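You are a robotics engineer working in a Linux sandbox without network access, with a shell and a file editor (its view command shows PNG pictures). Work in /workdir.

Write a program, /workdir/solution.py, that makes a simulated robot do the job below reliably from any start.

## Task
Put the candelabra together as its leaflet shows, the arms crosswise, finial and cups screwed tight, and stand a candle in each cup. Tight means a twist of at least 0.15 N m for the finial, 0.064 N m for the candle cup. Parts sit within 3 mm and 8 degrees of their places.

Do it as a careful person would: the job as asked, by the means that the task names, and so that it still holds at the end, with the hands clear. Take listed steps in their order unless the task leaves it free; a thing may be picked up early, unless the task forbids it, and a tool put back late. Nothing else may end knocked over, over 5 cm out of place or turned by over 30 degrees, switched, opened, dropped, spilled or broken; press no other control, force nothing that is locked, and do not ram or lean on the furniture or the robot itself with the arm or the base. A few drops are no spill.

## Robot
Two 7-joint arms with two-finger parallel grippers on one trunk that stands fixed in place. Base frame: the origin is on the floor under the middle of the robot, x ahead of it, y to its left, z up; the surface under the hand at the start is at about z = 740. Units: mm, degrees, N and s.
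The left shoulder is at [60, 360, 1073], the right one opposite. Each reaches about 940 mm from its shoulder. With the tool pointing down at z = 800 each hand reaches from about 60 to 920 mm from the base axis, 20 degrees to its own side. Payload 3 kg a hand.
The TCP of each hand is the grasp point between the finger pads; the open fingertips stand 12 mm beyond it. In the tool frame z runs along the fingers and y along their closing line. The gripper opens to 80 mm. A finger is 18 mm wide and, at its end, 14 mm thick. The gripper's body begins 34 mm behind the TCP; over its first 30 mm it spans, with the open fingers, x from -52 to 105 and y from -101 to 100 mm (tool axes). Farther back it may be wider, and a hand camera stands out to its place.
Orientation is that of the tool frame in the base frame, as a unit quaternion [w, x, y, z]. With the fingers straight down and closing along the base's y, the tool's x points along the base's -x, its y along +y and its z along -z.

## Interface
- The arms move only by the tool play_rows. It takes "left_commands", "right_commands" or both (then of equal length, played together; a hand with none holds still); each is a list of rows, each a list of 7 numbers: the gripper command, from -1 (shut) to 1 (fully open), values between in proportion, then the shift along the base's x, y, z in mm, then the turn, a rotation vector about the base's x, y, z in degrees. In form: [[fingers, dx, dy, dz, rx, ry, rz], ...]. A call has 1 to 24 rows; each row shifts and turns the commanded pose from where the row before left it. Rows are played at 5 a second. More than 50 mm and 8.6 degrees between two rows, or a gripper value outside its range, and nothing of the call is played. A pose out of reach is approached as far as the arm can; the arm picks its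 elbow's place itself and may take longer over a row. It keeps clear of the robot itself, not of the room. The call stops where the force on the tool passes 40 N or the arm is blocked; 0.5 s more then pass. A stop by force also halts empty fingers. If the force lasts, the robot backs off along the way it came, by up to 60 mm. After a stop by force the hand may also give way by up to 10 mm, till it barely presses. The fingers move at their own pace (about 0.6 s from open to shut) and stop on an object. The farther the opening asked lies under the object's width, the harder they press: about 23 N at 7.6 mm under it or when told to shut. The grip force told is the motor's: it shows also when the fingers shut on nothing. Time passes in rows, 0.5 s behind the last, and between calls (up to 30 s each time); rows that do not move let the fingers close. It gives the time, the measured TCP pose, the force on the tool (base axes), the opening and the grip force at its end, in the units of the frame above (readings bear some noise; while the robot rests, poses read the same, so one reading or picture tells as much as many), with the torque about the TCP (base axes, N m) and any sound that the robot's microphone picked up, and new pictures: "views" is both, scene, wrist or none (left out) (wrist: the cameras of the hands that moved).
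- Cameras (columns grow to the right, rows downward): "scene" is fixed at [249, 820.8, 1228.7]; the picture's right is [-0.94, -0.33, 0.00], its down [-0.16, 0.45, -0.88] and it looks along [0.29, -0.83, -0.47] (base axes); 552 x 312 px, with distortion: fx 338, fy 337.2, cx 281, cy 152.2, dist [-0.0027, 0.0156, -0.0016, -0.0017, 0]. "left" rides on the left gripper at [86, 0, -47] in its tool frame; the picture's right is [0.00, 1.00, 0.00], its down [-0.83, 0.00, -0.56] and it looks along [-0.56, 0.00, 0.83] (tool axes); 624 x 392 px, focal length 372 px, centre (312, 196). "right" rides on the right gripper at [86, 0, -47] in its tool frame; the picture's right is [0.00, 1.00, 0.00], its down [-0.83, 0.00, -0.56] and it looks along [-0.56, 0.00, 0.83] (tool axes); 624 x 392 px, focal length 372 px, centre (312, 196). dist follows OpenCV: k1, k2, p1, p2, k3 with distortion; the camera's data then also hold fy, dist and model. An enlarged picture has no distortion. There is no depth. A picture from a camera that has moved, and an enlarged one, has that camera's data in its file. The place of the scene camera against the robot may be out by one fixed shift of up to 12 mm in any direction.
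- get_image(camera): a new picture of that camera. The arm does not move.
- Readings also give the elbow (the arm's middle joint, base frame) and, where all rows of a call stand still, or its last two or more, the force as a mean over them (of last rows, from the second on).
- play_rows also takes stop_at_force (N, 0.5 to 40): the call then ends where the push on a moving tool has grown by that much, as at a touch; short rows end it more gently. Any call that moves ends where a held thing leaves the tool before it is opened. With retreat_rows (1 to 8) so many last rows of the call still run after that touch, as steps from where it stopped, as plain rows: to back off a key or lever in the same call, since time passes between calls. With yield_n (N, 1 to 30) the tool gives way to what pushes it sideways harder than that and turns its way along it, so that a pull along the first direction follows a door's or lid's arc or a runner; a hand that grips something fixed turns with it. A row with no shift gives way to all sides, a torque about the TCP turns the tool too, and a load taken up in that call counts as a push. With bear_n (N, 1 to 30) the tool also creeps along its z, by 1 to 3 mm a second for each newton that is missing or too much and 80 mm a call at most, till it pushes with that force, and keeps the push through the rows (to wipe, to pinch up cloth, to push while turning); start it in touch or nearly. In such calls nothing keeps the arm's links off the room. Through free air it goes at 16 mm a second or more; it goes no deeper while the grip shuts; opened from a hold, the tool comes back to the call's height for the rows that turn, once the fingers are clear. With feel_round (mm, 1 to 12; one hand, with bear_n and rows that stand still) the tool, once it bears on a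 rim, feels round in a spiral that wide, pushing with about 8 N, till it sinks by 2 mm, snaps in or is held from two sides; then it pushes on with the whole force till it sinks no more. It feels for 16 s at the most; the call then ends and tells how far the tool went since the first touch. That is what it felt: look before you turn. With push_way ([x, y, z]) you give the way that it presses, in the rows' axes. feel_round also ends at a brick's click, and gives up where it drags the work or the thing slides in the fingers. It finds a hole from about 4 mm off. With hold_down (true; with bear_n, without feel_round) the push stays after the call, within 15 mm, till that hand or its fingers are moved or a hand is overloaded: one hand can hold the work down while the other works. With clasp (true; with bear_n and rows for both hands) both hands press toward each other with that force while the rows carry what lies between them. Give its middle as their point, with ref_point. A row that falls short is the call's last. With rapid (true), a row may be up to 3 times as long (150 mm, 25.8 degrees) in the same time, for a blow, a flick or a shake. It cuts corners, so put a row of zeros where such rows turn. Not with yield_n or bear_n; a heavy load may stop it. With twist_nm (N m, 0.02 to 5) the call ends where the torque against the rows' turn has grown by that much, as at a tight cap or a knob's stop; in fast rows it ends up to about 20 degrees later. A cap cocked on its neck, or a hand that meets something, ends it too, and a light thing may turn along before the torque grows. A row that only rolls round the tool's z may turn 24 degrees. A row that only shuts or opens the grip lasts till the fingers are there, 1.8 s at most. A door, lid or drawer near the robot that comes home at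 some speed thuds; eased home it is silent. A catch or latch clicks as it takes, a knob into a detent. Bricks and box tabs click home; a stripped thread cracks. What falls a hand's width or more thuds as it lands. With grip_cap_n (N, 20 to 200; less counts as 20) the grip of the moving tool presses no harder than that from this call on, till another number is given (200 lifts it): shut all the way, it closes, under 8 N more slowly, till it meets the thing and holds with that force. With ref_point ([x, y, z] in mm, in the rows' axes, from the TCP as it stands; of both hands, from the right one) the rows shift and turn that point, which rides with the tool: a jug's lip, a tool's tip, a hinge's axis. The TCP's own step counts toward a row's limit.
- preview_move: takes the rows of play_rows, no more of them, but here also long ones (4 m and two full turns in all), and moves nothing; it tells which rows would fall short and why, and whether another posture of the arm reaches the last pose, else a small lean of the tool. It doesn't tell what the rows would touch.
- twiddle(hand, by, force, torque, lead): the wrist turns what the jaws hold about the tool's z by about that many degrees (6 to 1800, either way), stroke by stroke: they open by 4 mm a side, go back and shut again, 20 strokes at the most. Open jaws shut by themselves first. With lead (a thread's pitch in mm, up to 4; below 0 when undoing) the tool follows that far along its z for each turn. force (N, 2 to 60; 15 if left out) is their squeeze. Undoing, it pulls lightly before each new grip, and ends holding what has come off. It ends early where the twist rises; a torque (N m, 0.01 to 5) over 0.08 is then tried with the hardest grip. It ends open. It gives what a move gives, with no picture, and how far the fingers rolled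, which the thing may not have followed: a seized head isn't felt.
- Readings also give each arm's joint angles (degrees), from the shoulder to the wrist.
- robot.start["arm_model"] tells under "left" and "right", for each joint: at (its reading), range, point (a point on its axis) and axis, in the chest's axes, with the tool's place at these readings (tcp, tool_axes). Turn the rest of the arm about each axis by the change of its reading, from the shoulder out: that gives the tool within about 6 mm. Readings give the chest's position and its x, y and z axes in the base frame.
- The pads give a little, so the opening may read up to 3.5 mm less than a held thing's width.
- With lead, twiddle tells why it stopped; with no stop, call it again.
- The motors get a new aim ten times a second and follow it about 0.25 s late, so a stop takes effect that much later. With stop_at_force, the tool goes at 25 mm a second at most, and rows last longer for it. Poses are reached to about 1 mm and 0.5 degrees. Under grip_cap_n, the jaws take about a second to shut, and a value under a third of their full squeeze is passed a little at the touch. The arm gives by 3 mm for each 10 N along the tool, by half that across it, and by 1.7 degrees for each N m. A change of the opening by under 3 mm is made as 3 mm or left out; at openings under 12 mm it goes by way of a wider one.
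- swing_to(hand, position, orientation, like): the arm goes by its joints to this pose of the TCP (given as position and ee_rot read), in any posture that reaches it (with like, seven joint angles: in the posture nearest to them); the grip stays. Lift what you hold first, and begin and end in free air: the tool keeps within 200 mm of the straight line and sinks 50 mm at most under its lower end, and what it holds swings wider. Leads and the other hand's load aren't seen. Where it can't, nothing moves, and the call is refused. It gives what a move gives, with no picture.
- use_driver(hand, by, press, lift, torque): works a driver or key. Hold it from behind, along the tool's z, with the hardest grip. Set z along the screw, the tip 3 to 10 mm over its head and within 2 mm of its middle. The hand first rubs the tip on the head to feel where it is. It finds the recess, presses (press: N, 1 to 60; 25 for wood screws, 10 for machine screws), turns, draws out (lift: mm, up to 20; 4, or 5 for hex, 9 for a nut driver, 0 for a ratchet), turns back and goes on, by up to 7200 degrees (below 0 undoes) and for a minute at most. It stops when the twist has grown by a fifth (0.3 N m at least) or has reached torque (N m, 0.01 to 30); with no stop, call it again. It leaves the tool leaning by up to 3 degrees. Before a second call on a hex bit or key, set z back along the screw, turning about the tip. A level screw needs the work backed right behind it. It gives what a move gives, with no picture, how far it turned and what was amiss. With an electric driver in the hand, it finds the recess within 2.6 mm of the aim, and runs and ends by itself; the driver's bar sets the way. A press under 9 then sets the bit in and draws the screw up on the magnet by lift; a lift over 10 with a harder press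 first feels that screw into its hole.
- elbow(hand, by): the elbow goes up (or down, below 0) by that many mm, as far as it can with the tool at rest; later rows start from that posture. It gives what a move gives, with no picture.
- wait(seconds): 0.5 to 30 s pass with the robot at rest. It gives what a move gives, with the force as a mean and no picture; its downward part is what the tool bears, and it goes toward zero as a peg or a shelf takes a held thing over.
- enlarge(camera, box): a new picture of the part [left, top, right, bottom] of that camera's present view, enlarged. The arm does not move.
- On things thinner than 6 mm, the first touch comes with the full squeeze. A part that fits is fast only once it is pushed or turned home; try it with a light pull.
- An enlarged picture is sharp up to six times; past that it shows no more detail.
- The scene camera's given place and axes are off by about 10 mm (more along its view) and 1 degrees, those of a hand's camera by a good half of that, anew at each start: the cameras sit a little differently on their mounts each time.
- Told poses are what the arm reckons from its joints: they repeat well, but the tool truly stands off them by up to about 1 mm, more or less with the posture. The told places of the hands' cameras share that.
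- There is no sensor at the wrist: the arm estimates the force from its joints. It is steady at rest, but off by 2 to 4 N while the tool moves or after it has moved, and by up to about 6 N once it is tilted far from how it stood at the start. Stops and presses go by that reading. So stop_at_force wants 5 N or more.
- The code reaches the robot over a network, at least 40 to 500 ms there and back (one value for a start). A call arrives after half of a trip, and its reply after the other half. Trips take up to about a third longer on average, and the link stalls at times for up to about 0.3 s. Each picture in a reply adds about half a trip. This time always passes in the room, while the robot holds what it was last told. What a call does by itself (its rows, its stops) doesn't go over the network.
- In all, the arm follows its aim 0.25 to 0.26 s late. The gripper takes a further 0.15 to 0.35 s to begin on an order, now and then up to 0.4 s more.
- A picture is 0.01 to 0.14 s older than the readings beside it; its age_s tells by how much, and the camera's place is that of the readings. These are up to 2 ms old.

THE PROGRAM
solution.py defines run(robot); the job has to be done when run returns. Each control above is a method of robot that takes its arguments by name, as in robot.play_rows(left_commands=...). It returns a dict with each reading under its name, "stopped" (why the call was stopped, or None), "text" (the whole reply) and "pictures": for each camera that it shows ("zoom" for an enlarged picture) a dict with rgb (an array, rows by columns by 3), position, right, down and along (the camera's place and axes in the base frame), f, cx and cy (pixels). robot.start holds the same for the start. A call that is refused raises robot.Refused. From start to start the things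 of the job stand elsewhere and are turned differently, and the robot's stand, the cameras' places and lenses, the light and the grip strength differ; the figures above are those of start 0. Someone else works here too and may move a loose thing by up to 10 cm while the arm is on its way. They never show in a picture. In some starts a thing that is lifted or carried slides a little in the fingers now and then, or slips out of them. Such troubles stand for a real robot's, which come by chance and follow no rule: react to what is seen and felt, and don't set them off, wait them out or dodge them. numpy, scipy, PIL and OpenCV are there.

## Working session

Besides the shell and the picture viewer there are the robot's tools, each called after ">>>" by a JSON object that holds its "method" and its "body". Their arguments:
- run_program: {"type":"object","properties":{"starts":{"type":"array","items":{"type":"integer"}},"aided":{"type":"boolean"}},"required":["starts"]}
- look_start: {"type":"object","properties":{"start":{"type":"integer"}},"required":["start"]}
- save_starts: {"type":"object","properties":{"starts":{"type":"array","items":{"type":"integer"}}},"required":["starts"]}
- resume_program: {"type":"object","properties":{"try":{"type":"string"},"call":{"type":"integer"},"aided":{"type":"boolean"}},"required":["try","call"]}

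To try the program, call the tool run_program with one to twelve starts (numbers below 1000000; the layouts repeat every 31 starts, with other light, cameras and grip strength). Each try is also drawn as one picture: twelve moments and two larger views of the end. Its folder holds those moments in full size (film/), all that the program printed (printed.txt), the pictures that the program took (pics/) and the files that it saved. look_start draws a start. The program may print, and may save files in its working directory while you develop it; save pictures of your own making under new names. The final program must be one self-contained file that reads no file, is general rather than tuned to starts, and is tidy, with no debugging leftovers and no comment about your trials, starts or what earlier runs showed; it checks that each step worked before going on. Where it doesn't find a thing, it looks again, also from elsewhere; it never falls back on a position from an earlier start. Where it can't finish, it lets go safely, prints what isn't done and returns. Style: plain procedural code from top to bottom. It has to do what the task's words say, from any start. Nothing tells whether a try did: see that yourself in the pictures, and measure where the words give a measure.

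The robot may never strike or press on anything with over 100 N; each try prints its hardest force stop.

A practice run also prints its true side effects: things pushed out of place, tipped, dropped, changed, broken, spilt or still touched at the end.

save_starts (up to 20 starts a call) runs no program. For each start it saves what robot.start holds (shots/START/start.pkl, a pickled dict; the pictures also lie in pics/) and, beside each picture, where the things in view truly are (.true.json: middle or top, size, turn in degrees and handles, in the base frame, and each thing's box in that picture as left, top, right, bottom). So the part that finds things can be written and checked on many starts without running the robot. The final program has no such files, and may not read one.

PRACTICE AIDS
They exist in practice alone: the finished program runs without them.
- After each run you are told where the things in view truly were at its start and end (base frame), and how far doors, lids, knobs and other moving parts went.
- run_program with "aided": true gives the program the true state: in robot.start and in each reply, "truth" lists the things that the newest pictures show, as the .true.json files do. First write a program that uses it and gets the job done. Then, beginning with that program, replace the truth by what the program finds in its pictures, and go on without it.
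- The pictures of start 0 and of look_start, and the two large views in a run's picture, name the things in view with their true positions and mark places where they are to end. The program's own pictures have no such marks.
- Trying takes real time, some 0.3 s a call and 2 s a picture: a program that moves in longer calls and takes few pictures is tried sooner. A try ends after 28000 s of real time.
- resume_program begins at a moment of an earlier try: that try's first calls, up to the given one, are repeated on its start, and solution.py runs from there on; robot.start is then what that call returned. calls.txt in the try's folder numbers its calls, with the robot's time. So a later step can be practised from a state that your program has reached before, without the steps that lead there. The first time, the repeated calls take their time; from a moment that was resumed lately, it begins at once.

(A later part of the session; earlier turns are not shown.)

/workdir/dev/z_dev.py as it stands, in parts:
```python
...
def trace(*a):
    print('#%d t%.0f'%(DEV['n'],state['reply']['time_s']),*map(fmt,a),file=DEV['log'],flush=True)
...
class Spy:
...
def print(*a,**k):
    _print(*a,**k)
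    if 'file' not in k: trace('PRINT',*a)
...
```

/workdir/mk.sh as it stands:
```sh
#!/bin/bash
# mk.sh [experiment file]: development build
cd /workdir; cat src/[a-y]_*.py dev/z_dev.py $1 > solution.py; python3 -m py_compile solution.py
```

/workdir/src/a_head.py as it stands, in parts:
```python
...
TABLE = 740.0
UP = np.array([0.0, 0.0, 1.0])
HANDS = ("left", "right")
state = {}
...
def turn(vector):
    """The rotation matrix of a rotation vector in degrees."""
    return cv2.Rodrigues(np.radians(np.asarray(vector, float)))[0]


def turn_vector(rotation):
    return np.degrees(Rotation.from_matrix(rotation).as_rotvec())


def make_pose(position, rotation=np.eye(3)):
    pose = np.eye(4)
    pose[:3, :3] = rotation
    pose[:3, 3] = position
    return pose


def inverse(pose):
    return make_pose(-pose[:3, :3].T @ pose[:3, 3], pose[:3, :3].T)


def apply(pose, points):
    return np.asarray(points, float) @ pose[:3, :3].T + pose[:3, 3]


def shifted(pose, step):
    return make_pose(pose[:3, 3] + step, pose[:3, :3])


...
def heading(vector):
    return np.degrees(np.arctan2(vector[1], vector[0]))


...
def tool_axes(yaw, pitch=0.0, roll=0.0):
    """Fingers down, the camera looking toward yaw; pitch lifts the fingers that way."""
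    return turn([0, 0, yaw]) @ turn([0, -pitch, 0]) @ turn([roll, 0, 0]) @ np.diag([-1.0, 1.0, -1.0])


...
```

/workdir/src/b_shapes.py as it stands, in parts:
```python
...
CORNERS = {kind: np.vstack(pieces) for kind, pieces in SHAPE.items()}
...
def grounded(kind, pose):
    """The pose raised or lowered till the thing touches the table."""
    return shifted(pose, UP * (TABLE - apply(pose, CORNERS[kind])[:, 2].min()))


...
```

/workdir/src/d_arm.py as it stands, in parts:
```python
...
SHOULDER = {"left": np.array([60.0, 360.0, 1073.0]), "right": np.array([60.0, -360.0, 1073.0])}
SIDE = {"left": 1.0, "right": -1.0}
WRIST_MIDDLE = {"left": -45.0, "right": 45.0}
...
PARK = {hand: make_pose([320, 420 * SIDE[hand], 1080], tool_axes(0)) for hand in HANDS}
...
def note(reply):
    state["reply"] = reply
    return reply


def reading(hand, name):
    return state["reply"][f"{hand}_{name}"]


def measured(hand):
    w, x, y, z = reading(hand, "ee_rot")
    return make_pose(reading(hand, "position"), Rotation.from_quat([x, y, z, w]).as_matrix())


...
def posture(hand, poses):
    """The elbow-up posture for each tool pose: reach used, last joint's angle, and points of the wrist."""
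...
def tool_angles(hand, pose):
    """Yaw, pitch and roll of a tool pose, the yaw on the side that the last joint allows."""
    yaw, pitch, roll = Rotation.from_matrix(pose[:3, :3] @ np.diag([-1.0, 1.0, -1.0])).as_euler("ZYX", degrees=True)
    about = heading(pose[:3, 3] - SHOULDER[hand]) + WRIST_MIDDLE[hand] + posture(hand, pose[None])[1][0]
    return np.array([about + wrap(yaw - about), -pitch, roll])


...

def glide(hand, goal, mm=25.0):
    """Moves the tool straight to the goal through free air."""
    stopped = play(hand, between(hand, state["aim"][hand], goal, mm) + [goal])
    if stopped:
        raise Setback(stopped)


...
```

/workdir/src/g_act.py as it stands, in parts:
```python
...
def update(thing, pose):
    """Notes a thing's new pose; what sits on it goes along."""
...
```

```bash
cd /workdir; cat src/g_act.py src/h_job.py dev/z_dev.py
```

```text
# ---------------------------------------------------------------- keeping track of things

def update(thing, pose):
    """Notes a thing's new pose; what sits on it goes along."""
    change = pose @ inverse(thing["pose"])
    thing["pose"] = pose
    for other in state["things"]:
        if other.get("on") is thing:
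            update(other, change @ other["pose"])


def forget(thing):
    state["things"] = [other for other in state["things"] if other is not thing]


def best_fit(views, kind, guesses, slack):
    """The best of the fits from the guesses, narrow and wide; None if the pictures don't bear it out."""
    least, best = LEAST_SUPPORT[MATERIAL.get(kind, "brass")], (None, 0.0)
    for reach, guess in ((reach, guess) for reach in (6, 20) for guess in guesses):
        pose, support, _ = fit(views, kind, guess, slack, reach)
        if support > max(least, best[1] + 0.03):
            best = pose, support
    return best[0]


def confirm(views, thing, slack):
    """Fits a thing anew where it should be. Tells whether it is there."""
    pose = best_fit([masked(view, thing) for view in views], thing["kind"], [thing["pose"]], slack)
    if pose is not None:
        if slack[2] is None and 45 < tilt(pose) < 150:
            pose = resting(thing["kind"], middle(thing["kind"], pose), heading(pose[:3, 2]), tilt(pose))
        update(thing, pose)
    return pose is not None


def confirm_grip(views, thing):
    """Fits how the held thing lies between the fingers, in case it has slid."""
    local = [dict(masked(view, thing), told=inverse(view["tool"]) @ view["told"]) for view in views]
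    spin = 5 * (thing["kind"] in SPAN)
    fits = [fit(local, thing["kind"], thing["grip"], slack, reach)
            for slack, reach in (([2, 0.1, 0.1, 0, 0.2 * spin, spin], 6), ([8, 0.1, 8, 0, 0.2 * spin, spin], 20), ([8, 0.1, 8, 0, 10, spin], 20))]
    pose, support, _ = max(enumerate(fits), key=lambda entry: entry[1][1] - 0.08 * entry[0])[1]
    trace("grip", thing["kind"], [round(f[1], 2) for f in fits], pose, thing["grip"])
    if support > 0.35:
        thing["grip"] = pose


def missing():
    counts = {kind: count - len(things_of(kind)) for kind, count in COUNT.items()}
    return {kind: count for kind, count in counts.items() if count > 0}


def add_post(views):
    """Adds the post to the foot, with the way that its faces point."""
    foot = things_of("foot")[0]
    post = {"kind": "post", "fixed": True}
    seen = [masked(view, post) for view in views if in_sight(view, "post", foot["pose"])]
    fits = [fit(seen, "post", make_pose(foot["pose"][:3, 3], turn(UP * yaw)), [1, 1, 0, 0, 0, 15], 4) for yaw in range(0, 90, 15)]
    post["pose"] = max(fits, key=lambda result: result[1])[0]
    foot.update(pose=post["pose"], on=post, fixed=True)
    state["things"].append(post)


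SURVEY = [(320, 420, 0), (620, 340, 0), (640, 90, 0), (620, 220, -90), (440, 300, -90), (360, 60, 0)]
SECOND_SURVEY = [(560, 330, 25), (680, 400, -35), (560, 120, 45), (400, 200, 50), (450, 0, -130)]


def survey_views(stations):
    views = []
    for hand in HANDS:
        for x, y, yaw in stations:
            goal = make_pose([x, y * SIDE[hand], 1080], tool_axes(yaw * SIDE[hand]))
            if "table" in state:
                travel(hand, goal)
            else:
                glide(hand, goal, 40)
            views.append(look(hand))
        glide(hand, PARK[hand], 40)
    return views


def survey():
    """Finds the table, the leaflet and the parts, and with their help how the cameras sit."""
    for hand in HANDS:
        glide(hand, shifted(state["aim"][hand], UP * (1080 - state["aim"][hand][2, 3])), 40)
        glide(hand, PARK[hand], 40)
    views = survey_views(SURVEY)
    for reach in (14, 4):
        state["things"] = []
        find_room(views)
        state["things"] += search(views, COUNT, False)
        calibrate(views, loose_things(), reach)
        state["doubt"] = 1.5
    if missing():
        views += survey_views(SECOND_SURVEY)
        state["things"] += search(views, missing(), True)
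    if missing():
        raise Setback(f"not found: {', '.join(missing())}")
    add_post(views)


def review(views):
    """Checks the loose things that the views show, and looks for those that are not where they were."""
    for thing in loose_things():
        seen = [masked(view, thing) for view in views if in_sight(view, thing["kind"], thing["pose"])]
        if seen and agreement(seen, thing["kind"], thing["pose"], 4)[0] < -0.1:
            forget(thing)
    if missing():
        state["things"] += search(views, missing(), True)


def look_around(hand):
    """Looks over the table round the hand, and then over all of it, till every part is accounted for."""
    centre = np.clip(state["aim"][hand][:3, 3], [380, -420, 1040], [640, 420, 1040])
    views = []
    for back, yaw in ((50, 0), (0, -70 * SIDE[hand])):
        goal = make_pose(centre - back * way(0), tool_axes(yaw))
        if strain(hand, goal[None])[0] < 1:
            travel(hand, goal, 80)
            views.append(look(hand))
    review(views)
    for stations in (SURVEY, SECOND_SURVEY):
        if missing():
            views += survey_views(stations)
            review(views)


def align_cameras():
    """Turns each hand on the spot above the post, which shows just where its axis runs in its camera."""
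    post = things_of("post")[0]
    views = []
    for hand in HANDS:
        for yaw in (50, -10, -70, -130):
            travel(hand, make_pose(post["pose"][:3, 3] + UP * 200, tool_axes(yaw * SIDE[hand])), 80)
            views.append(look(hand))
        if not confirm(views[-4:], post, [5, 5, None, 0, 0, 15]):
            raise Setback("the post is not where it should be")
        calibrate(views[-4:], [post], 4, 0.3, 0.001)
        things_of("foot")[0]["pose"] = post["pose"]


# ---------------------------------------------------------------- taking and setting down

def pick(hand, thing, grasp, opening):
    kind, before = thing["kind"], thing["pose"]
    travel(hand, backed(grasp, HOVER), opening)
    if not confirm([look(hand)], thing, table_slack(kind, before)):
        if not thing["fixed"]:
            forget(thing)
        raise Setback(f"the {kind} is not where it was seen")
    trace("hover", kind, thing["pose"], before)
    planned, grasp = grasp, thing["pose"] @ inverse(before) @ grasp
    if np.linalg.norm(grasp[:3, 3] - planned[:3, 3]) > 6:
        raise Setback(f"the {kind} has moved")
    settle(hand, backed(grasp, 28))
    if feel(hand, 28 * grasp[:3, 2], 4) > 2.5:
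        thing.setdefault("failed", []).append(planned)
        raise Setback(f"the hand met something on its way to the {kind}")
    tool = measured(hand)
    width = set_fingers(hand, 0)
    trace("width", kind, width, reading(hand, "gripper_force"))
    if not -5 < width - GRASP[kind][0] < 2.5:
        set_fingers(hand, opening)
        thing.setdefault("failed", []).append(planned)
        raise Setback(f"the fingers missed the {kind}")
    grip = inverse(tool) @ thing["pose"]
    along = grip[:3, 2] @ -grip[:3, 3]
    thing["grip"] = shifted(grip, [0, -(grip[1, 3] + along * grip[1, 2]), 0])
    state["held"][hand] = thing
    glide(hand, shifted(state["aim"][hand], UP * 20), 10)


def let_go(hand, opening):
    """Opens the fingers and draws the hand back along them."""
    state["held"].pop(hand, None)
    set_fingers(hand, opening)
    glide(hand, backed(state["aim"][hand], HOVER), 15)


def set_down(hand, thing, pose, opening):
    travel(hand, shifted(pose @ inverse(thing["grip"]), UP * 20))
    confirm_grip([look(hand)], thing)
    settle(hand, shifted(pose @ inverse(thing["grip"]), UP * 8))
    left = feel(hand, -UP * 9.5, 1.5, 6)
    trace("set down", thing["kind"], left)
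    update(thing, grounded(thing["kind"], measured(hand) @ thing["grip"]) if left < 6 else pose)
    thing.pop("failed", None)
    let_go(hand, opening)


def shift(thing, site):
    """Brings a thing to a better place on the table."""
    plan = plan_shift(thing, site)
    if plan is None:
        raise Setback(f"there is no way to take the {thing['kind']}")
    hand, grasp, opening, pose = plan
    trace("shift", thing["kind"], hand, tool_angles(hand, grasp), pose)
    pick(hand, thing, grasp, opening)
    set_down(hand, thing, pose, opening)


def fetch(kind, site):
    """Takes a part of that kind from above, after bringing it in or standing it up if need be."""
    for _ in range(4):
        parts = [thing for thing in things_of(kind) if not thing["fixed"]]
        if not parts:
            raise Setback(f"the {kind} is not found")
        parts.sort(key=lambda thing: np.linalg.norm(thing["pose"][:2, 3] - site[:2, 3]))
        for thing in parts:
            for hand, grasp, opening in good_grasps(thing, (0,)) if tilt(thing["pose"]) < 20 else ():
                pick(hand, thing, grasp, opening)
                return hand, thing
        shift(parts[0], site)
    raise Setback(f"the {kind} can't be taken from above")


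# ---------------------------------------------------------------- putting parts on

def placing_pose(hand, thing, base, target):
    """The tool pose that holds the thing at the target, turned the way that leaves most room."""
    yaws = (0, 180) if thing["kind"] in SPAN else range(0, 360, 10)
    poses = np.array([target @ make_pose(0, turn(UP * yaw)) @ inverse(thing["grip"]) for yaw in yaws])
    present = tool_angles(hand, state["aim"][hand])[0]
    cost = 20 * strain(hand, poses) + [abs(tool_angles(hand, pose)[0] - present) / 90 for pose in poses]
    if base["kind"] != "post":
        inward = things_of("post")[0]["pose"][:3, 3] - target[:3, 3]
        cost += [abs(wrap(tool_yaw(pose) - heading(inward), 180)) / 30 for pose in poses]
        cost -= clearance(hand, poses, GRASP[thing["kind"]][0] + 12, obstacles([base]))
    return poses[np.argmin(cost)]


def aim_at(hand, thing, base, offset, entry):
    """Looks at the base and the held thing from two sides. Returns the tool pose that seats the thing."""
    tool = placing_pose(hand, thing, base, base["pose"] @ offset)
    sides = [lifted_clear(hand, shifted(tool, UP * (entry + 35) + 65 * side * tool[:3, 1]), reading(hand, "grip_width"))
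             for side in (1, -1)]
    views = []
    for pose in sorted(sides, key=lambda pose: np.linalg.norm(pose[:3, 3] - state["aim"][hand][:3, 3])):
        travel(hand, pose)
        views.append(look(hand))
    confirm_grip(views, thing)
    before = base["pose"]
    slack = [4, 4, 0.5, 0, 0, 0.1] if base["kind"] == "post" else [4, 4, 2, 2, 2, 6 * (base["kind"] in SPAN)]
    found = confirm(views, base, slack)
    trace("base", base["kind"], found, base["pose"], before)
    keep("aim", views)
    target = base["pose"] @ offset
    target = make_pose(target[:3, 3], turn(UP * heading(target[:3, 0])))
    part = tool @ thing["grip"]
    spin = np.round(wrap(heading(part[:3, 0]) - heading(target[:3, 0])) / 180) * 180 if thing["kind"] in SPAN \
        else heading(part[:3, 0]) - heading(target[:3, 0])
    return target @ make_pose(0, turn(UP * spin)) @ inverse(thing["grip"])


def put_on(hand, thing, base, offset):
    """Lowers the held thing onto its base as far as it goes before it is let go or turned."""
    kind = thing["kind"]
    entry = HEIGHT[base["kind"]] - offset[2, 3]
    seated = aim_at(hand, thing, base, offset, entry)
    stop = {"finial": 5.0, "cup": 1.5}.get(kind, -1.0)
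    if base["kind"] == "post":
        stop = max(stop, base["pose"][2, 3] + HEIGHT["post"] - 31 - seated[2, 3])
    glide(hand, shifted(seated, UP * (state["aim"][hand][2, 3] - seated[2, 3])))
    settle(hand, shifted(seated, UP * (entry + 5)))
    left = feel(hand, UP * (stop - entry - 5), 2.5)
    trace("put on", kind, "left", left, "above seat", stop + left, reading(hand, "ft_force"))
    thing.update(pose=measured(hand) @ thing["grip"], on=base, fixed=True)
    return left


def screw(hand, thing):
    state["held"].pop(hand)
    checkpoint("screw")
    finial = thing["kind"] == "finial"
    for _ in range(3):
        reply = note(state["robot"].twiddle(hand=hand, by=1800, torque=0.2 if finial else 0.08, lead=1.0 if finial else 0.8))
        trace("twiddle", [l for l in reply["text"].split("\n") if not l.startswith(("left_", "right_", "chest", "time"))])
        state["aim"][hand] = measured(hand)
        if "rose" in reply["text"]:
            break
    let_go(hand, GRASP[thing["kind"]][0] + 12)


def mount(kind, base, offset):
    hand, thing = fetch(kind, things_of("post")[0]["pose"])
    put_on(hand, thing, base, offset)
    if kind in ("finial", "cup"):
        screw(hand, thing)
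    else:
        let_go(hand, GRASP[kind][0] + 14)
    thing["pose"] = base["pose"] @ offset
    view = look(hand)
    found = confirm([view], thing, [0.3, 0.3, 6, 0, 0, 5 * (kind in SPAN)])
    trace("seated", kind, found, thing["pose"], base["pose"] @ offset)
    return thing


# ---------------------------------------------------------------- the job

def recover():
    """After a setback: frees the hands and looks where things are now."""
    for hand in HANDS:
        if hand in state["held"]:
            thing = state["held"].pop(hand)
            if not thing["fixed"]:
                forget(thing)
        if not np.allclose(state["aim"][hand], PARK[hand], atol=5):
            set_fingers(hand, max(state["opening"][hand], 40))
            glide(hand, backed(state["aim"][hand], 40))
            look_around(hand)


def persist(step, *arguments):
    """Does a step, looking again and trying anew after each setback."""
    for attempt in range(5):
        try:
            if attempt:
                recover()
            return step(*arguments)
        except Setback as setback:
            print(f"setback: {setback}")
    raise Setback("too many setbacks")


def prepare_site():
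    site = choose_site()
    trace("site", site)
    for thing in in_the_way(site):
        shift(thing, site)
    post = things_of("post")[0]
    if np.linalg.norm(site[:2, 3] - post["pose"][:2, 3]) > 5:
        shift(post, site)
    align_cameras()


def build():
    survey()
    checkpoint("surveyed")
    persist(prepare_site)
    checkpoint("site")
    post = things_of("post")[0]
    post["pose"] = make_pose(post["pose"][:3, 3], turn(UP * wrap(heading(post["pose"][:3, 0]), 90)))
    for kind, seat in SEAT.items():
        persist(mount, kind, post, make_pose(UP * seat, turn(UP * 90 * (kind == "short arm"))))
        checkpoint(kind)
    cups = []
    for kind in SPAN:
        for end in (1, -1):
            cups.append(persist(mount, "cup", things_of(kind)[0], make_pose([end * SPAN[kind], 0, DISH_TOP[kind]])))
            checkpoint("cup")
    for cup in cups:
        persist(mount, "candle", cup, make_pose(UP * CUP_FLOOR))


def run(robot):
    state.update(robot=robot, reply=robot.start, things=[], held={}, gain={}, doubt=9.0,
                 mount={hand: np.eye(4) for hand in HANDS}, opening={hand: 80 for hand in HANDS})
    state["aim"] = {hand: measured(hand) for hand in HANDS}
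    for hand in HANDS:
        make_view(hand, robot.start["pictures"][hand])
    try:
        build()
    except Setback as setback:
        print(f"not finished: {setback}")
    for hand in HANDS:
        travel(hand, PARK[hand], 80)


# ================================================================ development only
import pickle, traceback
DEV={'n':0,'log':open('log.txt','w'),'k':0}
def fmt(a):
    if isinstance(a,np.ndarray) and a.shape==(4,4):
        return '<%.1f,%.1f,%.1f y%.1f t%.1f>'%(*a[:3,3],heading(a[:3,0]) if tilt(a)<45 or tilt(a)>135 else heading(a[:3,2]),tilt(a))
    if isinstance(a,np.ndarray): return str(a.round(1).tolist())
    if isinstance(a,(float,np.floating)): return '%.2f'%a
    return str(a)
def trace(*a):
    print('#%d t%.0f'%(DEV['n'],state['reply']['time_s']),*map(fmt,a),file=DEV['log'],flush=True)
def slim(): return {k:v for k,v in state.items() if k not in('robot','reply')}
def checkpoint(name):
    pickle.dump(slim(),open('cp_%d.pkl'%DEV['n'],'wb'));trace('CHECKPOINT',name);truth_line()
def keep(name,views):
    pickle.dump((slim(),[dict(v,rgb=v['rgb'].astype('f2')) for v in views]),open('%s_%d.pkl'%(name,DEV['n']),'wb'))
def truth_line(r=60):
    T=DEV.get('truth')
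    if T and things_of('post'):
        p=things_of('post')[0]['pose'][:2,3]
        trace('  truth',*['%s%s y%d t%d z%s'%(t['name'][-6:],[int(v) for v in t['centre'][:2]],t['yaw'],t['tilt'],t['foot_top_z'][0]) for t in T if np.hypot(*(t['centre'][:2]-p))<110 and (t['foot_top_z'][0]>745 or 'foot' in t['name'])])
class Spy:
    def __init__(s,r): s.r=r;s.start=r.start;s.Refused=r.Refused
    def __getattr__(s,name):
        def f(**k):
            r=getattr(s.r,name)(**k);DEV['n']+=1
            if r.get('truth'):DEV['truth']=r['truth']
            extra=[l for l in r['text'].split('\n') if l and not l.startswith(('left_','right_','chest','time_s','left joints','right joints','stops so'))]
            if extra and name in('play_rows','wait') : trace('   reply',[l[:150] for l in extra])
            return r
        return f
_print=print
def print(*a,**k):
    _print(*a,**k)
    if 'file' not in k: trace('PRINT',*a)
_run=run
def resume(robot,path,n):
    state.update(pickle.load(open(path,'rb')));state.update(robot=Spy(robot),reply=robot.start);DEV['n']=n
def run(robot):
    try: experiment(robot) if 'experiment' in globals() else _run(Spy(robot))
    except Exception: traceback.print_exc()
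```

```bash
cd /workdir; python3 - <<'E'
import re
p='src/b_shapes.py';s=open(p).read()
s=s.replace('''    return shifted(pose, UP * (TABLE - apply(pose, CORNERS[kind])[:, 2].min()))''','''    return shifted(pose, UP * (TABLE - apply(pose, CORNERS["foot" if kind == "post" else kind])[:, 2].min()))''')
open(p,'w').write(s)
E
./mk.sh
```

```text
(no output)
```

>>> {"method": "run_program", "body": {"starts": [3], "aided": true}}

```text
start 3: the program ran to its end; ended at 175 s after 121 calls; force stops 0; side effects: none; picture: runs/013_start3/film.png
truly, at the start (base frame, mm): candelabra foot middle [615.0, -89.0, 813.0], turned -78.0 degrees; bell cover middle [769.0, -47.0, 758.0], turned 105.0 degrees; long arm middle [463.0, 307.0, 752.0], turned -8.0 degrees; black bead middle [801.0, 225.0, 758.0], turned 67.0 degrees; short arm middle [640.0, 120.0, 751.0], turned 79.0 degrees; collar middle [432.0, 156.0, 746.0], turned -35.0 degrees; votive candle middle [410.0, -337.0, 763.0], turned -47.0 degrees; votive candle middle [558.0, -450.0, 763.0], turned 24.0 degrees; votive candle middle [463.0, -273.0, 763.0], turned 173.0 degrees; votive candle middle [606.0, -320.0, 763.0], turned -13.0 degrees; finial middle [817.0, 368.0, 753.0], turned 51.0 degrees; candle cup middle [460.0, -200.0, 759.0], turned 13.0 degrees; candle cup middle [759.0, -278.0, 759.0], turned -90.0 degrees; candle cup middle [791.0, -472.0, 759.0], turned 13.0 degrees; candle cup middle [743.0, -198.0, 759.0], turned 77.0 degrees
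truly, at the end (base frame, mm): candelabra foot middle [579.0, -61.0, 813.0], turned -90.0 degrees; bell cover middle [579.0, -62.0, 778.0], turned 123.0 degrees; long arm middle [463.0, 307.0, 752.0], turned -8.0 degrees; black bead middle [801.0, 225.0, 758.0], turned 67.0 degrees; short arm middle [640.0, 120.0, 751.0], turned 79.0 degrees; collar middle [432.0, 156.0, 746.0], turned -35.0 degrees; votive candle middle [410.0, -337.0, 763.0], turned -47.0 degrees; votive candle middle [558.0, -450.0, 763.0], turned 24.0 degrees; votive candle middle [463.0, -273.0, 763.0], turned 173.0 degrees; votive candle middle [606.0, -320.0, 763.0], turned -13.0 degrees; finial middle [817.0, 368.0, 753.0], turned 51.0 degrees; candle cup middle [460.0, -200.0, 759.0], turned 13.0 degrees; candle cup middle [759.0, -278.0, 759.0], turned -90.0 degrees; candle cup middle [791.0, -472.0, 759.0], turned 13.0 degrees; candle cup middle [743.0, -198.0, 759.0], turned 77.0 degrees
setback: stopped in row 10 (right hand): the arm was blocked (forearm on something outside); the commanded pose is now the measured one
setback: stopped in row 3 (right hand): the arm was blocked (forearm on something outside); the commanded pose is now the measured one
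setback: stopped in row 2 (right hand): the arm was blocked (forearm on something outside); the commanded pose is now the measured one
setback: stopped in row 3 (right hand): the arm was blocked (forearm on something outside); the commanded pose is now the measured one
setback: stopped in row 2 (right hand): the arm was blocked; the commanded pose is now the measured one
not finished: too many setbacks
Traceback (most recent call last):
  File "solution.py", line 1406, in run
    try: experiment(robot) if 'experiment' in globals() else _run(Spy(robot))
                                                             ~~~~^^^^^^^^^^^^
  File "solution.py", line 1364, in run
    travel(hand, PARK[hand], 80)
    ~~~~~~^^^^^^^^^^^^^^^^^^^^^^
  File "solution.py", line 819, in travel
    raise Setback(stopped)
<run_path>.Setback: stopped in row 2 (right hand): the arm was blocked (forearm on something outside); the commanded pose is now the measured one
```

```bash
cd /workdir; cat runs/013_start3/log.txt | cut -c1-260 | head -60; ls runs/013_start3; tail -30 runs/013_start3/calls.txt | cut -c1-250
```

```text
#42 t54 CHECKPOINT surveyed
#42 t54   truth a foot[615, -89] y-78 t0 z740.0
#42 t54 site <580.0,-60.0,740.0 y0.0 t0.0>
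#42 t54 shift post right [12.2, -0.0, 0.0] <580.0,-60.0,740.0 y0.0 t0.0>
#45 t70 hover post <616.7,-88.2,740.0 y12.0 t0.0> <616.3,-88.8,740.0 y12.2 t0.0>
#50 t77 width post 9.90 30.30
#54 t80 grip post [0.85, 0.67, 0.65] <-0.2,0.9,119.7 y-179.8 t179.7> <-0.5,0.4,119.7 y-179.8 t179.7>
#58 t86 set down post 0.90
#86 t130 CHECKPOINT site
#86 t130   truth a foot[579, -61] y-90 t0 z740.0
#89 t134 hover bell cover <770.3,-46.8,740.0 y146.2 t0.0> <769.8,-46.4,740.0 y146.2 t0.0>
#94 t141 width bell cover 24.60 29.90
#101 t148 grip bell cover [0.49, 0.46, 0.52] <-0.8,-0.2,39.0 y163.9 t180.0> <-0.1,0.0,39.0 y163.9 t180.0>
#101 t148 base post True <580.0,-60.4,740.0 y0.0 t0.0> <580.2,-60.0,740.1 y0.0 t0.0>
#106 t154    reply ["stopped in row 11 (right hand): the force on the tool changed by as much as was asked; the commanded pose now lies on the row's line, as far along as "]
#106 t156 put on bell cover left 54.02 above seat 109.00 [-0.5, 0.6, 0.4]
#110 t160 seated bell cover True <580.1,-61.2,762.1 y0.0 t0.0> <580.0,-60.4,760.0 y0.0 t0.0>
#110 t160 CHECKPOINT bell cover
#110 t160   truth a foot[579, -61] y-90 t0 z740.0  cover[579, -62] y123 t0 z760.0
#111 t160    reply ['the right forearm leant on something, up to 54 N', 'stopped in row 10 (right hand): the arm was blocked (forearm on something outside); the commanded pose is now the measured one']
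#111 t164 PRINT setback: stopped in row 10 (right hand): the arm was blocked (forearm on something outside); the commanded pose is now the measured one
#113 t165    reply ['the right forearm leant on something, up to 27 N', 'stopped in row 3 (right hand): the arm was blocked (forearm on something outside); the commanded pose is now the measured one']
#113 t166 PRINT setback: stopped in row 3 (right hand): the arm was blocked (forearm on something outside); the commanded pose is now the measured one
#115 t166    reply ['the right forearm leant on something, up to 57 N', 'hardest press of base, trunk or arm so far: 51 N', 'stopped in row 2 (right hand): the arm was blocked (forearm on something outside); the commanded pose is now the measured one']
#115 t168 PRINT setback: stopped in row 2 (right hand): the arm was blocked (forearm on something outside); the commanded pose is now the measured one
#116 t168    reply ['hardest press of base, trunk or arm so far: 51 N']
#117 t169    reply ['the right forearm leant on something, up to 12 N', 'hardest press of base, trunk or arm so far: 51 N', 'stopped in row 3 (right hand): the arm was blocked (forearm on something outside); the commanded pose is now the measured one']
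#117 t170 PRINT setback: stopped in row 3 (right hand): the arm was blocked (forearm on something outside); the commanded pose is now the measured one
#118 t170    reply ['the right forearm leant on something, up to 12 N', 'hardest press of base, trunk or arm so far: 51 N']
#119 t171    reply ['the right forearm leant on something, up to 65 N', 'hardest press of base, trunk or arm so far: 63 N', 'stopped in row 2 (right hand): the arm was blocked; the commanded pose is now the measured one']
#119 t173 PRINT setback: stopped in row 2 (right hand): the arm was blocked; the commanded pose is now the measured one
#119 t173 PRINT not finished: too many setbacks
#120 t173    reply ['hardest press of base, trunk or arm so far: 63 N']
#121 t174    reply ['the right forearm leant on something, up to 31 N', 'hardest press of base, trunk or arm so far: 63 N', 'stopped in row 2 (right hand): the arm was blocked (forearm on something outside); the commanded pose is now the measured one']
aim_101.pkl
calls.txt
cp_110.pkl
cp_42.pkl
cp_86.pkl
film
film.png
log.txt
pics
printed.txt
solution.py
92 137.4 s play_rows
93 139.6 s play_rows
94 140.8 s play_rows
95 142.0 s play_rows
96 144.2 s play_rows
97 145.3 s wait
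98 145.4 s get_image
99 147.3 s play_rows
100 148.4 s wait
101 148.5 s get_image
102 150.0 s play_rows
103 151.6 s play_rows
104 152.6 s play_rows
105 153.6 s play_rows
106 156.3 s play_rows
107 157.5 s play_rows
108 159.1 s play_rows
109 160.2 s wait
110 160.3 s get_image
111 163.8 s play_rows
112 164.6 s play_rows
113 165.6 s play_rows
114 166.4 s play_rows
115 168.5 s play_rows
116 169.3 s play_rows
117 170.3 s play_rows
118 171.1 s play_rows
119 173.2 s play_rows
120 174.2 s play_rows
121 175.2 s play_rows
```

View /workdir/runs/013_start3/film.png

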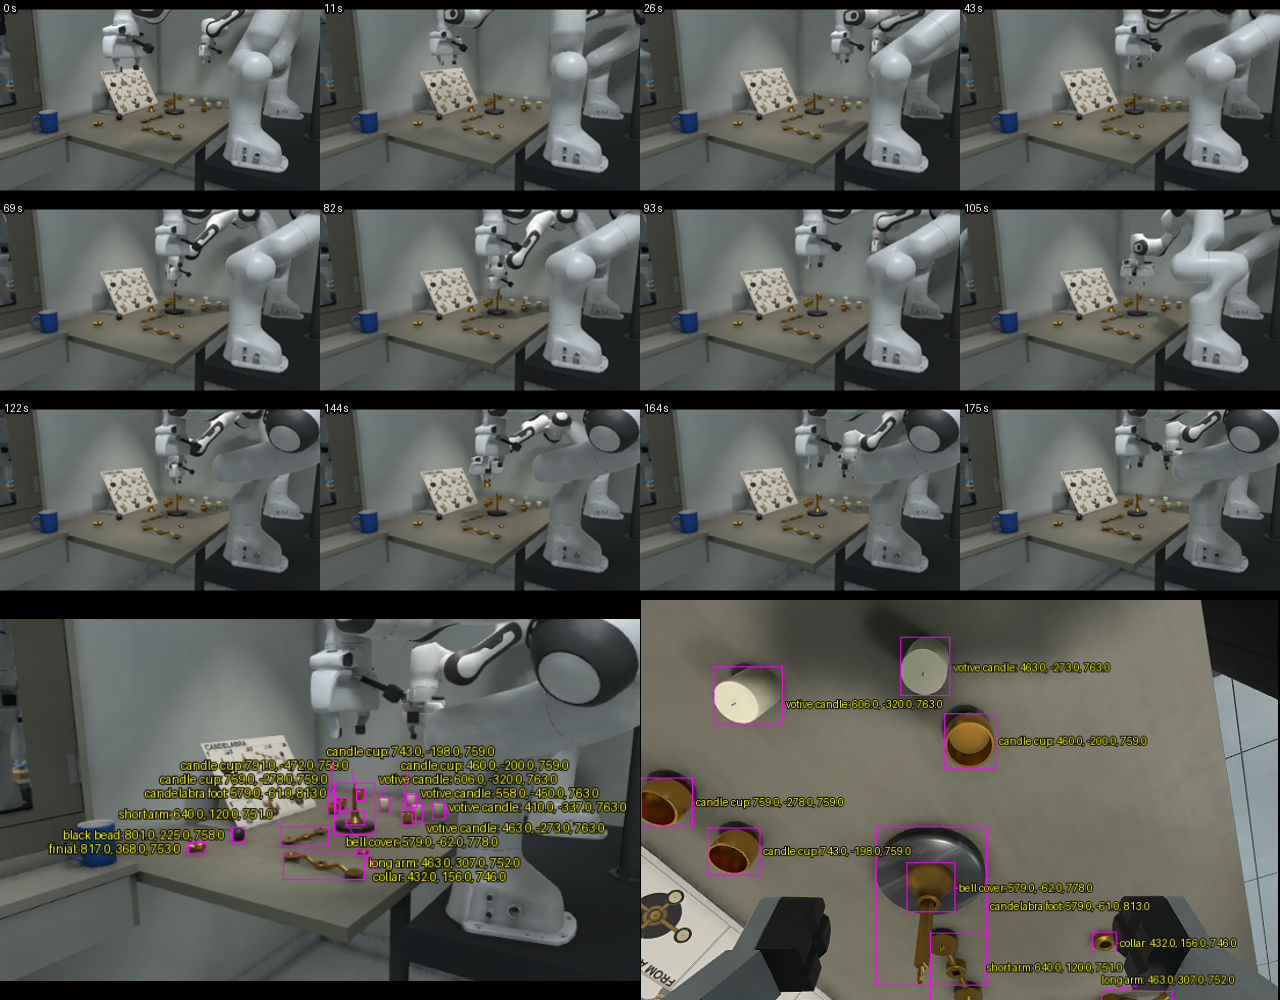

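```bash
cd /workdir; cat > dev/e9.py <<'E'
def experiment(robot):
    r=Spy(robot)
    state.update(robot=r, reply=robot.start, things=[], held={}, gain={}, doubt=9.0, mount={hand: np.eye(4) for hand in HANDS}, opening={hand: 80 for hand in HANDS})
    state["aim"] = {hand: measured(hand) for hand in HANDS}
    h='right'
    def show(t): trace(t,measured(h)[:3,3],tool_angles(h,measured(h)),'elbow',reading(h,'elbow'),'j',reading(h,'joint angles'))
    show('start')
    glide('left',PARK['left'],40)
    glide(h,PARK[h],40);show('park')
    for rep in range(2):
      for y in (0,-50,10,70,130,170,100,0,-60):
        glide(h,make_pose([580,-60,1000],tool_axes(y)),40);show('yaw %d'%y)
        if rep:
            rr=note(r.elbow(hand=h,by=300));show('   elbow');trace(rr['text'].split('\n')[-2:])
      glide(h,PARK[h],40);show('park')
      rr=note(r.elbow(hand=h,by=300));show('   elbow');trace(rr['text'])
    print(robot.start['arm_model'])
E
./mk.sh dev/e9.py
```

```text
(no output)
```

>>> {"method": "run_program", "body": {"starts": [3], "aided": true}}

```text
start 3: the program ran to its end; ended at 68 s after 33 calls; force stops 0; side effects: none; picture: runs/014_start3/film.png
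truly, at the start (base frame, mm): candelabra foot middle [615.0, -89.0, 813.0], turned -78.0 degrees; bell cover middle [769.0, -47.0, 758.0], turned 105.0 degrees; long arm middle [463.0, 307.0, 752.0], turned -8.0 degrees; black bead middle [801.0, 225.0, 758.0], turned 67.0 degrees; short arm middle [640.0, 120.0, 751.0], turned 79.0 degrees; collar middle [432.0, 156.0, 746.0], turned -35.0 degrees; votive candle middle [410.0, -337.0, 763.0], turned -47.0 degrees; votive candle middle [558.0, -450.0, 763.0], turned 24.0 degrees; votive candle middle [463.0, -273.0, 763.0], turned 173.0 degrees; votive candle middle [606.0, -320.0, 763.0], turned -13.0 degrees; finial middle [817.0, 368.0, 753.0], turned 51.0 degrees; candle cup middle [460.0, -200.0, 759.0], turned 13.0 degrees; candle cup middle [759.0, -278.0, 759.0], turned -90.0 degrees; candle cup middle [791.0, -472.0, 759.0], turned 13.0 degrees; candle cup middle [743.0, -198.0, 759.0], turned 77.0 degrees
truly, at the end (base frame, mm): candelabra foot middle [615.0, -89.0, 813.0], turned -78.0 degrees; bell cover middle [769.0, -47.0, 758.0], turned 105.0 degrees; long arm middle [463.0, 307.0, 752.0], turned -8.0 degrees; black bead middle [801.0, 225.0, 758.0], turned 67.0 degrees; short arm middle [640.0, 120.0, 751.0], turned 79.0 degrees; collar middle [432.0, 156.0, 746.0], turned -35.0 degrees; votive candle middle [410.0, -337.0, 763.0], turned -47.0 degrees; votive candle middle [558.0, -450.0, 763.0], turned 24.0 degrees; votive candle middle [463.0, -273.0, 763.0], turned 173.0 degrees; votive candle middle [606.0, -320.0, 763.0], turned -13.0 degrees; finial middle [817.0, 368.0, 753.0], turned 51.0 degrees; candle cup middle [460.0, -200.0, 759.0], turned 13.0 degrees; candle cup middle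 [759.0, -278.0, 759.0], turned -90.0 degrees; candle cup middle [791.0, -472.0, 759.0], turned 13.0 degrees; candle cup middle [743.0, -198.0, 759.0], turned 77.0 degrees
{'left': {'at': [-29.85, -22.35, 0.03, 141.4, 0.0, 60.93, -29.86], 'range': [[-164.0, 164.0], [-99.0, 99.0], [-164.0, 164.0], [6.0, 174.0], [-164.0, 164.0], [-33.0, 179.0], [-209.0, 119.0]], 'point': [[60.0, 360.0, 0.0], [60.0, 360.0, 0.0], [-44.2, 300.2, 292.3], [22.0, 338.1, 323.6], [347.9, 525.1, 209.3], [347.9, 525.1, 209.3], [424.3, 568.9, 102.3]], 'axis': [[0.0, 0.0, -1.0], [-0.4978, 0.8673, 0.0], [0.3298, 0.1893, -0.9249], [-0.4974, 0.8675, 0.0002], [-0.7584, -0.4349, 0.4855], [-0.4974, 0.8675, 0.0001], [-0.0002, -0.0003, 1.0]], 'slides': [False, False, False, False, False, False, False], 'tcp': [424.3, 568.9, 2.3], 'tool_axes': [[-1.0, 0.0004, -0.0002], [0.0004, 1.0, 0.0003], [0.0002, 0.0003, -1.0]]}, 'right': {'at': [-2.06, -12.54, -0.62, 135.43, -0.16, 57.12, -2.61], 'range': [[-164.0, 164.0], [-99.0, 99.0], [-164.0, 164.0], [6.0, 174.0], [-164.0, 164.0], [-33.0, 179.0], [-209.0, 119.0]], 'point': [[60.0, -360.0, 0.0], [60.0, -360.0, 0.0], [-8.6, -357.5, 308.5], [71.9, -361.3, 326.4], [438.8, -378.0, 187.1], [438.8, -378.0, 187.1], [526.7, -382.0, 80.1]], 'axis': [[0.0, 0.0, 1.0], [0.0359, 0.9994, 0.0], [-0.2169, 0.0078, 0.9762], [0.0464, 0.9989, 0.0023], [0.8389, -0.0377, -0.5431], [0.0448, 0.999, -0.0001], [-0.0001, -0.0001, -1.0]], 'slides': [False, False, False, False, False, False, False], 'tcp': [526.6, -382.0, -19.9], 'tool_axes': [[-1.0, -0.0006, 0.0001], [-0.0006, 1.0, -0.0001], [-0.0001, -0.0001, -1.0]]}}
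```

```bash
cd /workdir; cat runs/014_start3/log.txt | cut -c1-260 | grep -v PRINT
```

```text
#0 t0 start [526.8, -381.9, 1053.0] [0.0, -0.0, 0.0] elbow [72.1, -361.0, 1399.1] j [-2.1, -12.5, -0.6, 135.4, -0.2, 57.1, -2.6]
#2 t4 park [319.6, -420.1, 1079.6] [-0.0, 0.1, 0.0] elbow [-154.2, -341.1, 1318.9] j [-7.2, -55.6, -5.2, 162.4, -4.4, 73.0, -8.8]
#3 t7 yaw 0 [580.0, -60.0, 999.2] [0.1, -0.1, 0.0] elbow [204.1, -305.0, 1361.0] j [9.5, 14.0, 21.7, 112.3, -6.3, 54.9, 34.1]
#4 t9 yaw -50 [580.3, -60.0, 999.7] [-49.9, -0.0, 0.0] elbow [199.9, -300.0, 1362.0] j [14.7, 13.6, 16.2, 112.3, -4.6, 54.8, 82.9]
#5 t12 yaw 10 [580.2, -59.8, 999.5] [10.1, -0.1, 0.0] elbow [203.8, -305.0, 1361.1] j [9.4, 14.0, 21.8, 112.3, -6.3, 54.9, 24.1]
#6 t14 yaw 70 [580.4, -59.7, 999.7] [70.0, -0.2, -0.0] elbow [208.0, -312.1, 1359.9] j [3.8, 14.7, 27.8, 112.2, -8.4, 55.1, -34.3]
#7 t16 yaw 130 [579.8, -59.8, 999.3] [130.2, -0.3, -0.1] elbow [212.0, -320.1, 1359.1] j [-2.4, 15.6, 34.5, 112.4, -11.0, 55.1, -92.8]
#8 t18 yaw 170 [580.3, -60.0, 999.4] [170.2, -0.0, 0.1] elbow [219.2, -331.1, 1356.9] j [-9.6, 17.3, 42.4, 112.1, -14.2, 55.8, -130.7]
#9 t21 yaw 100 [580.2, -59.9, 999.7] [100.0, 0.2, 0.1] elbow [211.0, -318.0, 1359.1] j [-1.0, 15.3, 32.8, 112.3, -9.8, 55.2, -63.5]
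#10 t25 yaw 0 [579.9, -60.0, 999.4] [0.1, -0.0, 0.0] elbow [202.9, -304.1, 1361.1] j [10.2, 13.9, 20.9, 112.4, -6.0, 54.8, 33.9]
#11 t27 yaw -60 [579.8, -60.1, 999.3] [-59.9, -0.0, 0.0] elbow [199.1, -298.0, 1362.0] j [16.3, 13.4, 14.4, 112.5, -4.0, 54.6, 92.6]
#12 t31 park [319.5, -420.5, 1080.3] [0.1, 0.1, 0.2] elbow [-160.0, -393.1, 1312.0] j [3.2, -57.1, -14.3, 162.1, -12.1, 74.4, -1.5]
#13 t32    elbow [319.3, -419.7, 1080.3] [0.2, 0.0, 0.1] elbow [-155.0, -349.9, 1318.0] j [-5.2, -55.8, -6.8, 162.3, -5.8, 73.4, -7.6]
#13 t32 time_s: 31.7
left_position: [320.2, 420.4, 1079.6]
left_ee_rot: [0.0, 0.0, 1.0, 0.0]
left_ft_force: [0.4, -0.4, -0.4]
left_ft_torque: [0.04, 0.16, 0.06]
left_grip_width: 79.9
left_gripper_force: 0.1
left_joint angles: [-21.4, -55.6, 7.3, 162.3, 6.3, 73.2, -19.1]
left_elbow: [-136.0, 271.9, 1319.1]
right_position: [319.3, -419.7, 1080.3]
right_ee_rot: [0.0, -0.002, 1.0, 0.001]
right_ft_force: [0.3, 0.3, -0.1]
right_ft_torque: [-0.1, -0.14, -0.02]
right_grip_width: 79.9
right_gripper_force: 0.1
right_joint angles: [-5.2, -55.8, -6.8, 162.3, -5.8, 73.4, -7.6]
right_elbow: [-155.0, -349.9, 1318.0]
right hand out of reach, approached as far as the arm can: row 1
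chest position: [-0.1, 0.2, 1073.0]
chest axes: [[1.0, 0.0, 0.0001], [0.0, 1.0, -0.0002], [-0.0001, 0.0002, 1.0]]
#14 t35 yaw 0 [580.3, -60.0, 1000.1] [0.1, 0.0, 0.1] elbow [201.9, -302.9, 1361.0] j [11.9, 13.7, 19.1, 112.4, -5.4, 54.6, 33.5]
#15 t36    elbow [579.9, -60.3, 999.8] [0.1, 0.0, 0.1] elbow [202.1, -303.0, 1362.0] j [11.9, 13.7, 19.1, 112.5, -5.4, 54.6, 33.4]
#15 t36 ['chest position: [-0.0, -0.0, 1073.0]', 'chest axes: [[1.0, 0.0, 0.0], [0.0, 1.0, 0.0], [0.0, 0.0, 1.0]]']
#16 t38 yaw -50 [579.8, -60.3, 999.7] [-49.9, -0.0, 0.1] elbow [199.1, -296.9, 1361.9] j [16.9, 13.3, 13.8, 112.6, -3.9, 54.4, 82.5]
#17 t39    elbow [579.8, -60.3, 999.7] [-49.8, -0.0, 0.1] elbow [199.1, -296.9, 1361.9] j [16.9, 13.3, 13.8, 112.6, -3.9, 54.4, 82.4]
#17 t39 ['chest position: [-0.0, -0.0, 1073.0]', 'chest axes: [[1.0, 0.0, 0.0], [0.0, 1.0, 0.0], [0.0, 0.0, 1.0]]']
#18 t42 yaw 10 [579.8, -60.3, 999.8] [10.2, 0.0, 0.1] elbow [202.2, -303.0, 1360.9] j [11.6, 13.7, 19.4, 112.4, -5.4, 54.7, 23.4]
#19 t42    elbow [579.8, -60.3, 999.8] [10.1, 0.0, 0.1] elbow [202.2, -303.0, 1360.9] j [11.6, 13.7, 19.4, 112.4, -5.4, 54.7, 23.5]
#19 t42 ['chest position: [-0.0, -0.0, 1073.0]', 'chest axes: [[1.0, 0.0, 0.0], [0.0, 1.0, 0.0], [0.0, 0.0, 1.0]]']
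#20 t45 yaw 70 [579.9, -60.0, 999.8] [70.0, -0.1, 0.1] elbow [206.0, -309.0, 1360.0] j [6.0, 14.4, 25.4, 112.2, -7.4, 55.1, -35.1]
#21 t46    elbow [579.9, -60.0, 999.9] [70.0, -0.1, 0.1] elbow [205.9, -308.8, 1361.1] j [6.0, 14.4, 25.4, 112.2, -7.4, 55.1, -35.0]
#21 t46 ['chest position: [-0.0, -0.0, 1073.0]', 'chest axes: [[1.0, 0.0, 0.0], [0.0, 1.0, 0.0], [0.0, 0.0, 1.0]]']
#22 t48 yaw 130 [580.2, -60.1, 999.9] [130.2, -0.3, 0.0] elbow [213.1, -320.0, 1359.1] j [-2.4, 15.7, 34.5, 112.2, -11.1, 55.3, -92.7]
#23 t49    elbow [580.1, -60.0, 999.9] [130.1, -0.3, 0.0] elbow [213.1, -320.0, 1359.1] j [-2.4, 15.7, 34.5, 112.2, -11.0, 55.3, -92.7]
#23 t49 ['chest position: [-0.0, -0.0, 1073.0]', 'chest axes: [[1.0, 0.0, 0.0], [0.0, 1.0, 0.0], [0.0, 0.0, 1.0]]']
#24 t51 yaw 170 [580.4, -60.2, 1000.1] [170.2, -0.1, -0.1] elbow [216.9, -327.0, 1357.9] j [-7.1, 16.6, 39.5, 112.2, -12.7, 55.4, -131.7]
#25 t52    elbow [580.4, -60.2, 1000.2] [170.1, -0.1, -0.1] elbow [216.9, -327.0, 1357.9] j [-7.1, 16.6, 39.5, 112.2, -12.7, 55.4, -131.6]
#25 t52 ['chest position: [-0.0, -0.0, 1073.0]', 'chest axes: [[1.0, 0.0, 0.0], [0.0, 1.0, 0.0], [0.0, 0.0, 1.0]]']
#26 t55 yaw 100 [580.0, -60.1, 1000.0] [100.0, 0.2, -0.1] elbow [208.8, -314.9, 1359.9] j [1.3, 14.9, 30.4, 112.4, -9.0, 54.9, -64.0]
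#27 t56    elbow [580.0, -60.1, 999.9] [100.1, 0.2, -0.1] elbow [208.8, -314.9, 1359.9] j [1.3, 14.9, 30.4, 112.4, -9.0, 54.9, -64.1]
#27 t56 ['chest position: [-0.0, -0.0, 1073.0]', 'chest axes: [[1.0, 0.0, 0.0], [0.0, 1.0, 0.0], [0.0, 0.0, 1.0]]']
#28 t59 yaw 0 [579.9, -60.2, 999.9] [0.1, -0.1, 0.1] elbow [201.9, -302.2, 1361.2] j [12.0, 13.7, 18.9, 112.4, -5.3, 54.8, 33.4]
#29 t60    elbow [579.8, -60.2, 999.9] [0.2, -0.1, 0.1] elbow [201.9, -302.2, 1361.2] j [12.0, 13.7, 19.0, 112.4, -5.3, 54.8, 33.3]
#29 t60 ['chest position: [-0.0, -0.0, 1073.0]', 'chest axes: [[1.0, 0.0, 0.0], [0.0, 1.0, 0.0], [0.0, 0.0, 1.0]]']
#30 t62 yaw -60 [579.8, -60.5, 999.7] [-60.1, -0.1, 0.1] elbow [197.9, -296.0, 1362.0] j [18.0, 13.3, 12.6, 112.5, -3.4, 54.5, 92.4]
#31 t63    elbow [579.9, -60.7, 999.7] [-60.0, -0.1, 0.1] elbow [197.9, -296.0, 1362.0] j [18.0, 13.3, 12.6, 112.5, -3.4, 54.5, 92.3]
#31 t63 ['chest position: [-0.0, -0.0, 1073.0]', 'chest axes: [[1.0, 0.0, 0.0], [0.0, 1.0, 0.0], [0.0, 0.0, 1.0]]']
#32 t67 park [319.4, -420.4, 1079.3] [0.5, -0.0, -0.1] elbow [-160.0, -397.9, 1311.1] j [4.3, -57.2, -15.0, 162.1, -13.2, 74.5, -0.8]
#33 t68    elbow [320.1, -420.1, 1079.7] [0.2, -0.0, -0.2] elbow [-157.1, -367.0, 1316.8] j [-1.7, -56.0, -9.7, 162.2, -8.6, 73.6, -5.0]
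#33 t68 time_s: 67.6
left_position: [320.4, 419.7, 1079.7]
left_ee_rot: [0.0, 0.0, 1.0, 0.0]
left_ft_force: [1.5, -0.5, -3.5]
left_ft_torque: [0.08, 0.23, 0.05]
left_grip_width: 79.9
left_gripper_force: 0.0
left_joint angles: [-21.4, -55.6, 7.3, 162.3, 6.3, 73.2, -19.1]
left_elbow: [-136.0, 271.9, 1319.1]
right_position: [320.1, -420.1, 1079.7]
right_ee_rot: [0.0, -0.002, 1.0, -0.002]
right_ft_force: [1.5, 1.4, -0.9]
right_ft_torque: [-0.12, 0.04, 0.01]
right_grip_width: 79.9
right_gripper_force: 0.1
right_joint angles: [-1.7, -56.0, -9.7, 162.2, -8.6, 73.6, -5.0]
right_elbow: [-157.1, -367.0, 1316.8]
right hand out of reach, approached as far as the arm can: row 1
chest position: [-0.0, -0.2, 1073.0]
chest axes: [[1.0, 0.0, 0.0], [0.0, 1.0, 0.0002], [0.0, -0.0002, 1.0]]
```

```bash
cd /workdir; python3 - <<'E'
p='src/d_arm.py';s=open(p).read()
s=s.replace('''def glide(hand, goal, mm=25.0):''','''def joint_pose(hand, joints):
    """The tool's pose at these joint angles."""
    model, pose = state["robot"].start["arm_model"][hand], make_pose(state["reply"]["chest position"])
    for axis, point, change in zip(model["axis"], model["point"], np.subtract(joints, model["at"])):
        rotation = turn(np.multiply(axis, change))
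        pose = pose @ make_pose(point - rotation @ point, rotation)
    return pose @ make_pose(model["tcp"], np.transpose(model["tool_axes"]))


def raise_elbow(hand):
    """Brings back an elbow that has wandered sideways, the tool staying where it is."""
    joints, pose = reading(hand, "joint angles"), state["aim"][hand]

    def error(guess):
        gap = inverse(pose) @ joint_pose(hand, guess)
        return [*gap[:3, 3], *4 * turn_vector(gap[:3, :3]), guess[2]]

    if abs(joints[2]) > 10:
        guess = [-SIDE[hand] * heading(pose[:3, 3] - SHOULDER[hand]), 0, 0, joints[3], 0, joints[5], joints[6]]
        x, y, z, w = Rotation.from_matrix(pose[:3, :3]).as_quat()
        try:
            note(state["robot"].swing_to(hand=hand, position=pose[:3, 3].tolist(), orientation=[w, x, y, z],
                                         like=least_squares(error, guess).x.tolist()))
        except state["robot"].Refused:
            note(state["robot"].elbow(hand=hand, by=300))


def glide(hand, goal, mm=25.0):''')
open(p,'w').write(s)
E
cat > dev/e9.py <<'E'
def experiment(robot):
    r=Spy(robot)
    state.update(robot=r, reply=robot.start, things=[], held={}, gain={}, doubt=9.0, mount={hand: np.eye(4) for hand in HANDS}, opening={hand: 80 for hand in HANDS})
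    state["aim"] = {hand: measured(hand) for hand in HANDS}
    trace(list(robot.start.keys()))
    def show(t): trace(t,measured(h)[:3,3],tool_angles(h,measured(h)),'elbow',reading(h,'elbow'),'j',reading(h,'joint angles'),'fk',joint_pose(h,reading(h,'joint angles'))[:3,3]-measured(h)[:3,3],'model',posture(h,measured(h)[None])[1]+WRIST_MIDDLE[h])
    for h in HANDS: glide(h,PARK[h],40)
    for h in HANDS:
      s=SIDE[h]
      for x,y,z,yaw,pitch in ((580,60,1000,-120,0),(320,420,1080,0,0),(580,-100,1000,50,0),(780,400,1000,0,30),(600,300,1000,-90,38),(600,300,1000,-150,38),(600,200,1000,60,-45),(320,420,1080,0,0)):
        glide(h,make_pose([x,y*s,z],tool_axes(yaw*s,pitch)),40);show('go')
        raise_elbow(h);show('   up')
E
./mk.sh dev/e9.py; sed -i "s/name in('play_rows','wait')/name in('play_rows','wait','swing_to')/" dev/z_dev.py; ./mk.sh dev/e9.py
```

```text
(no output)
```

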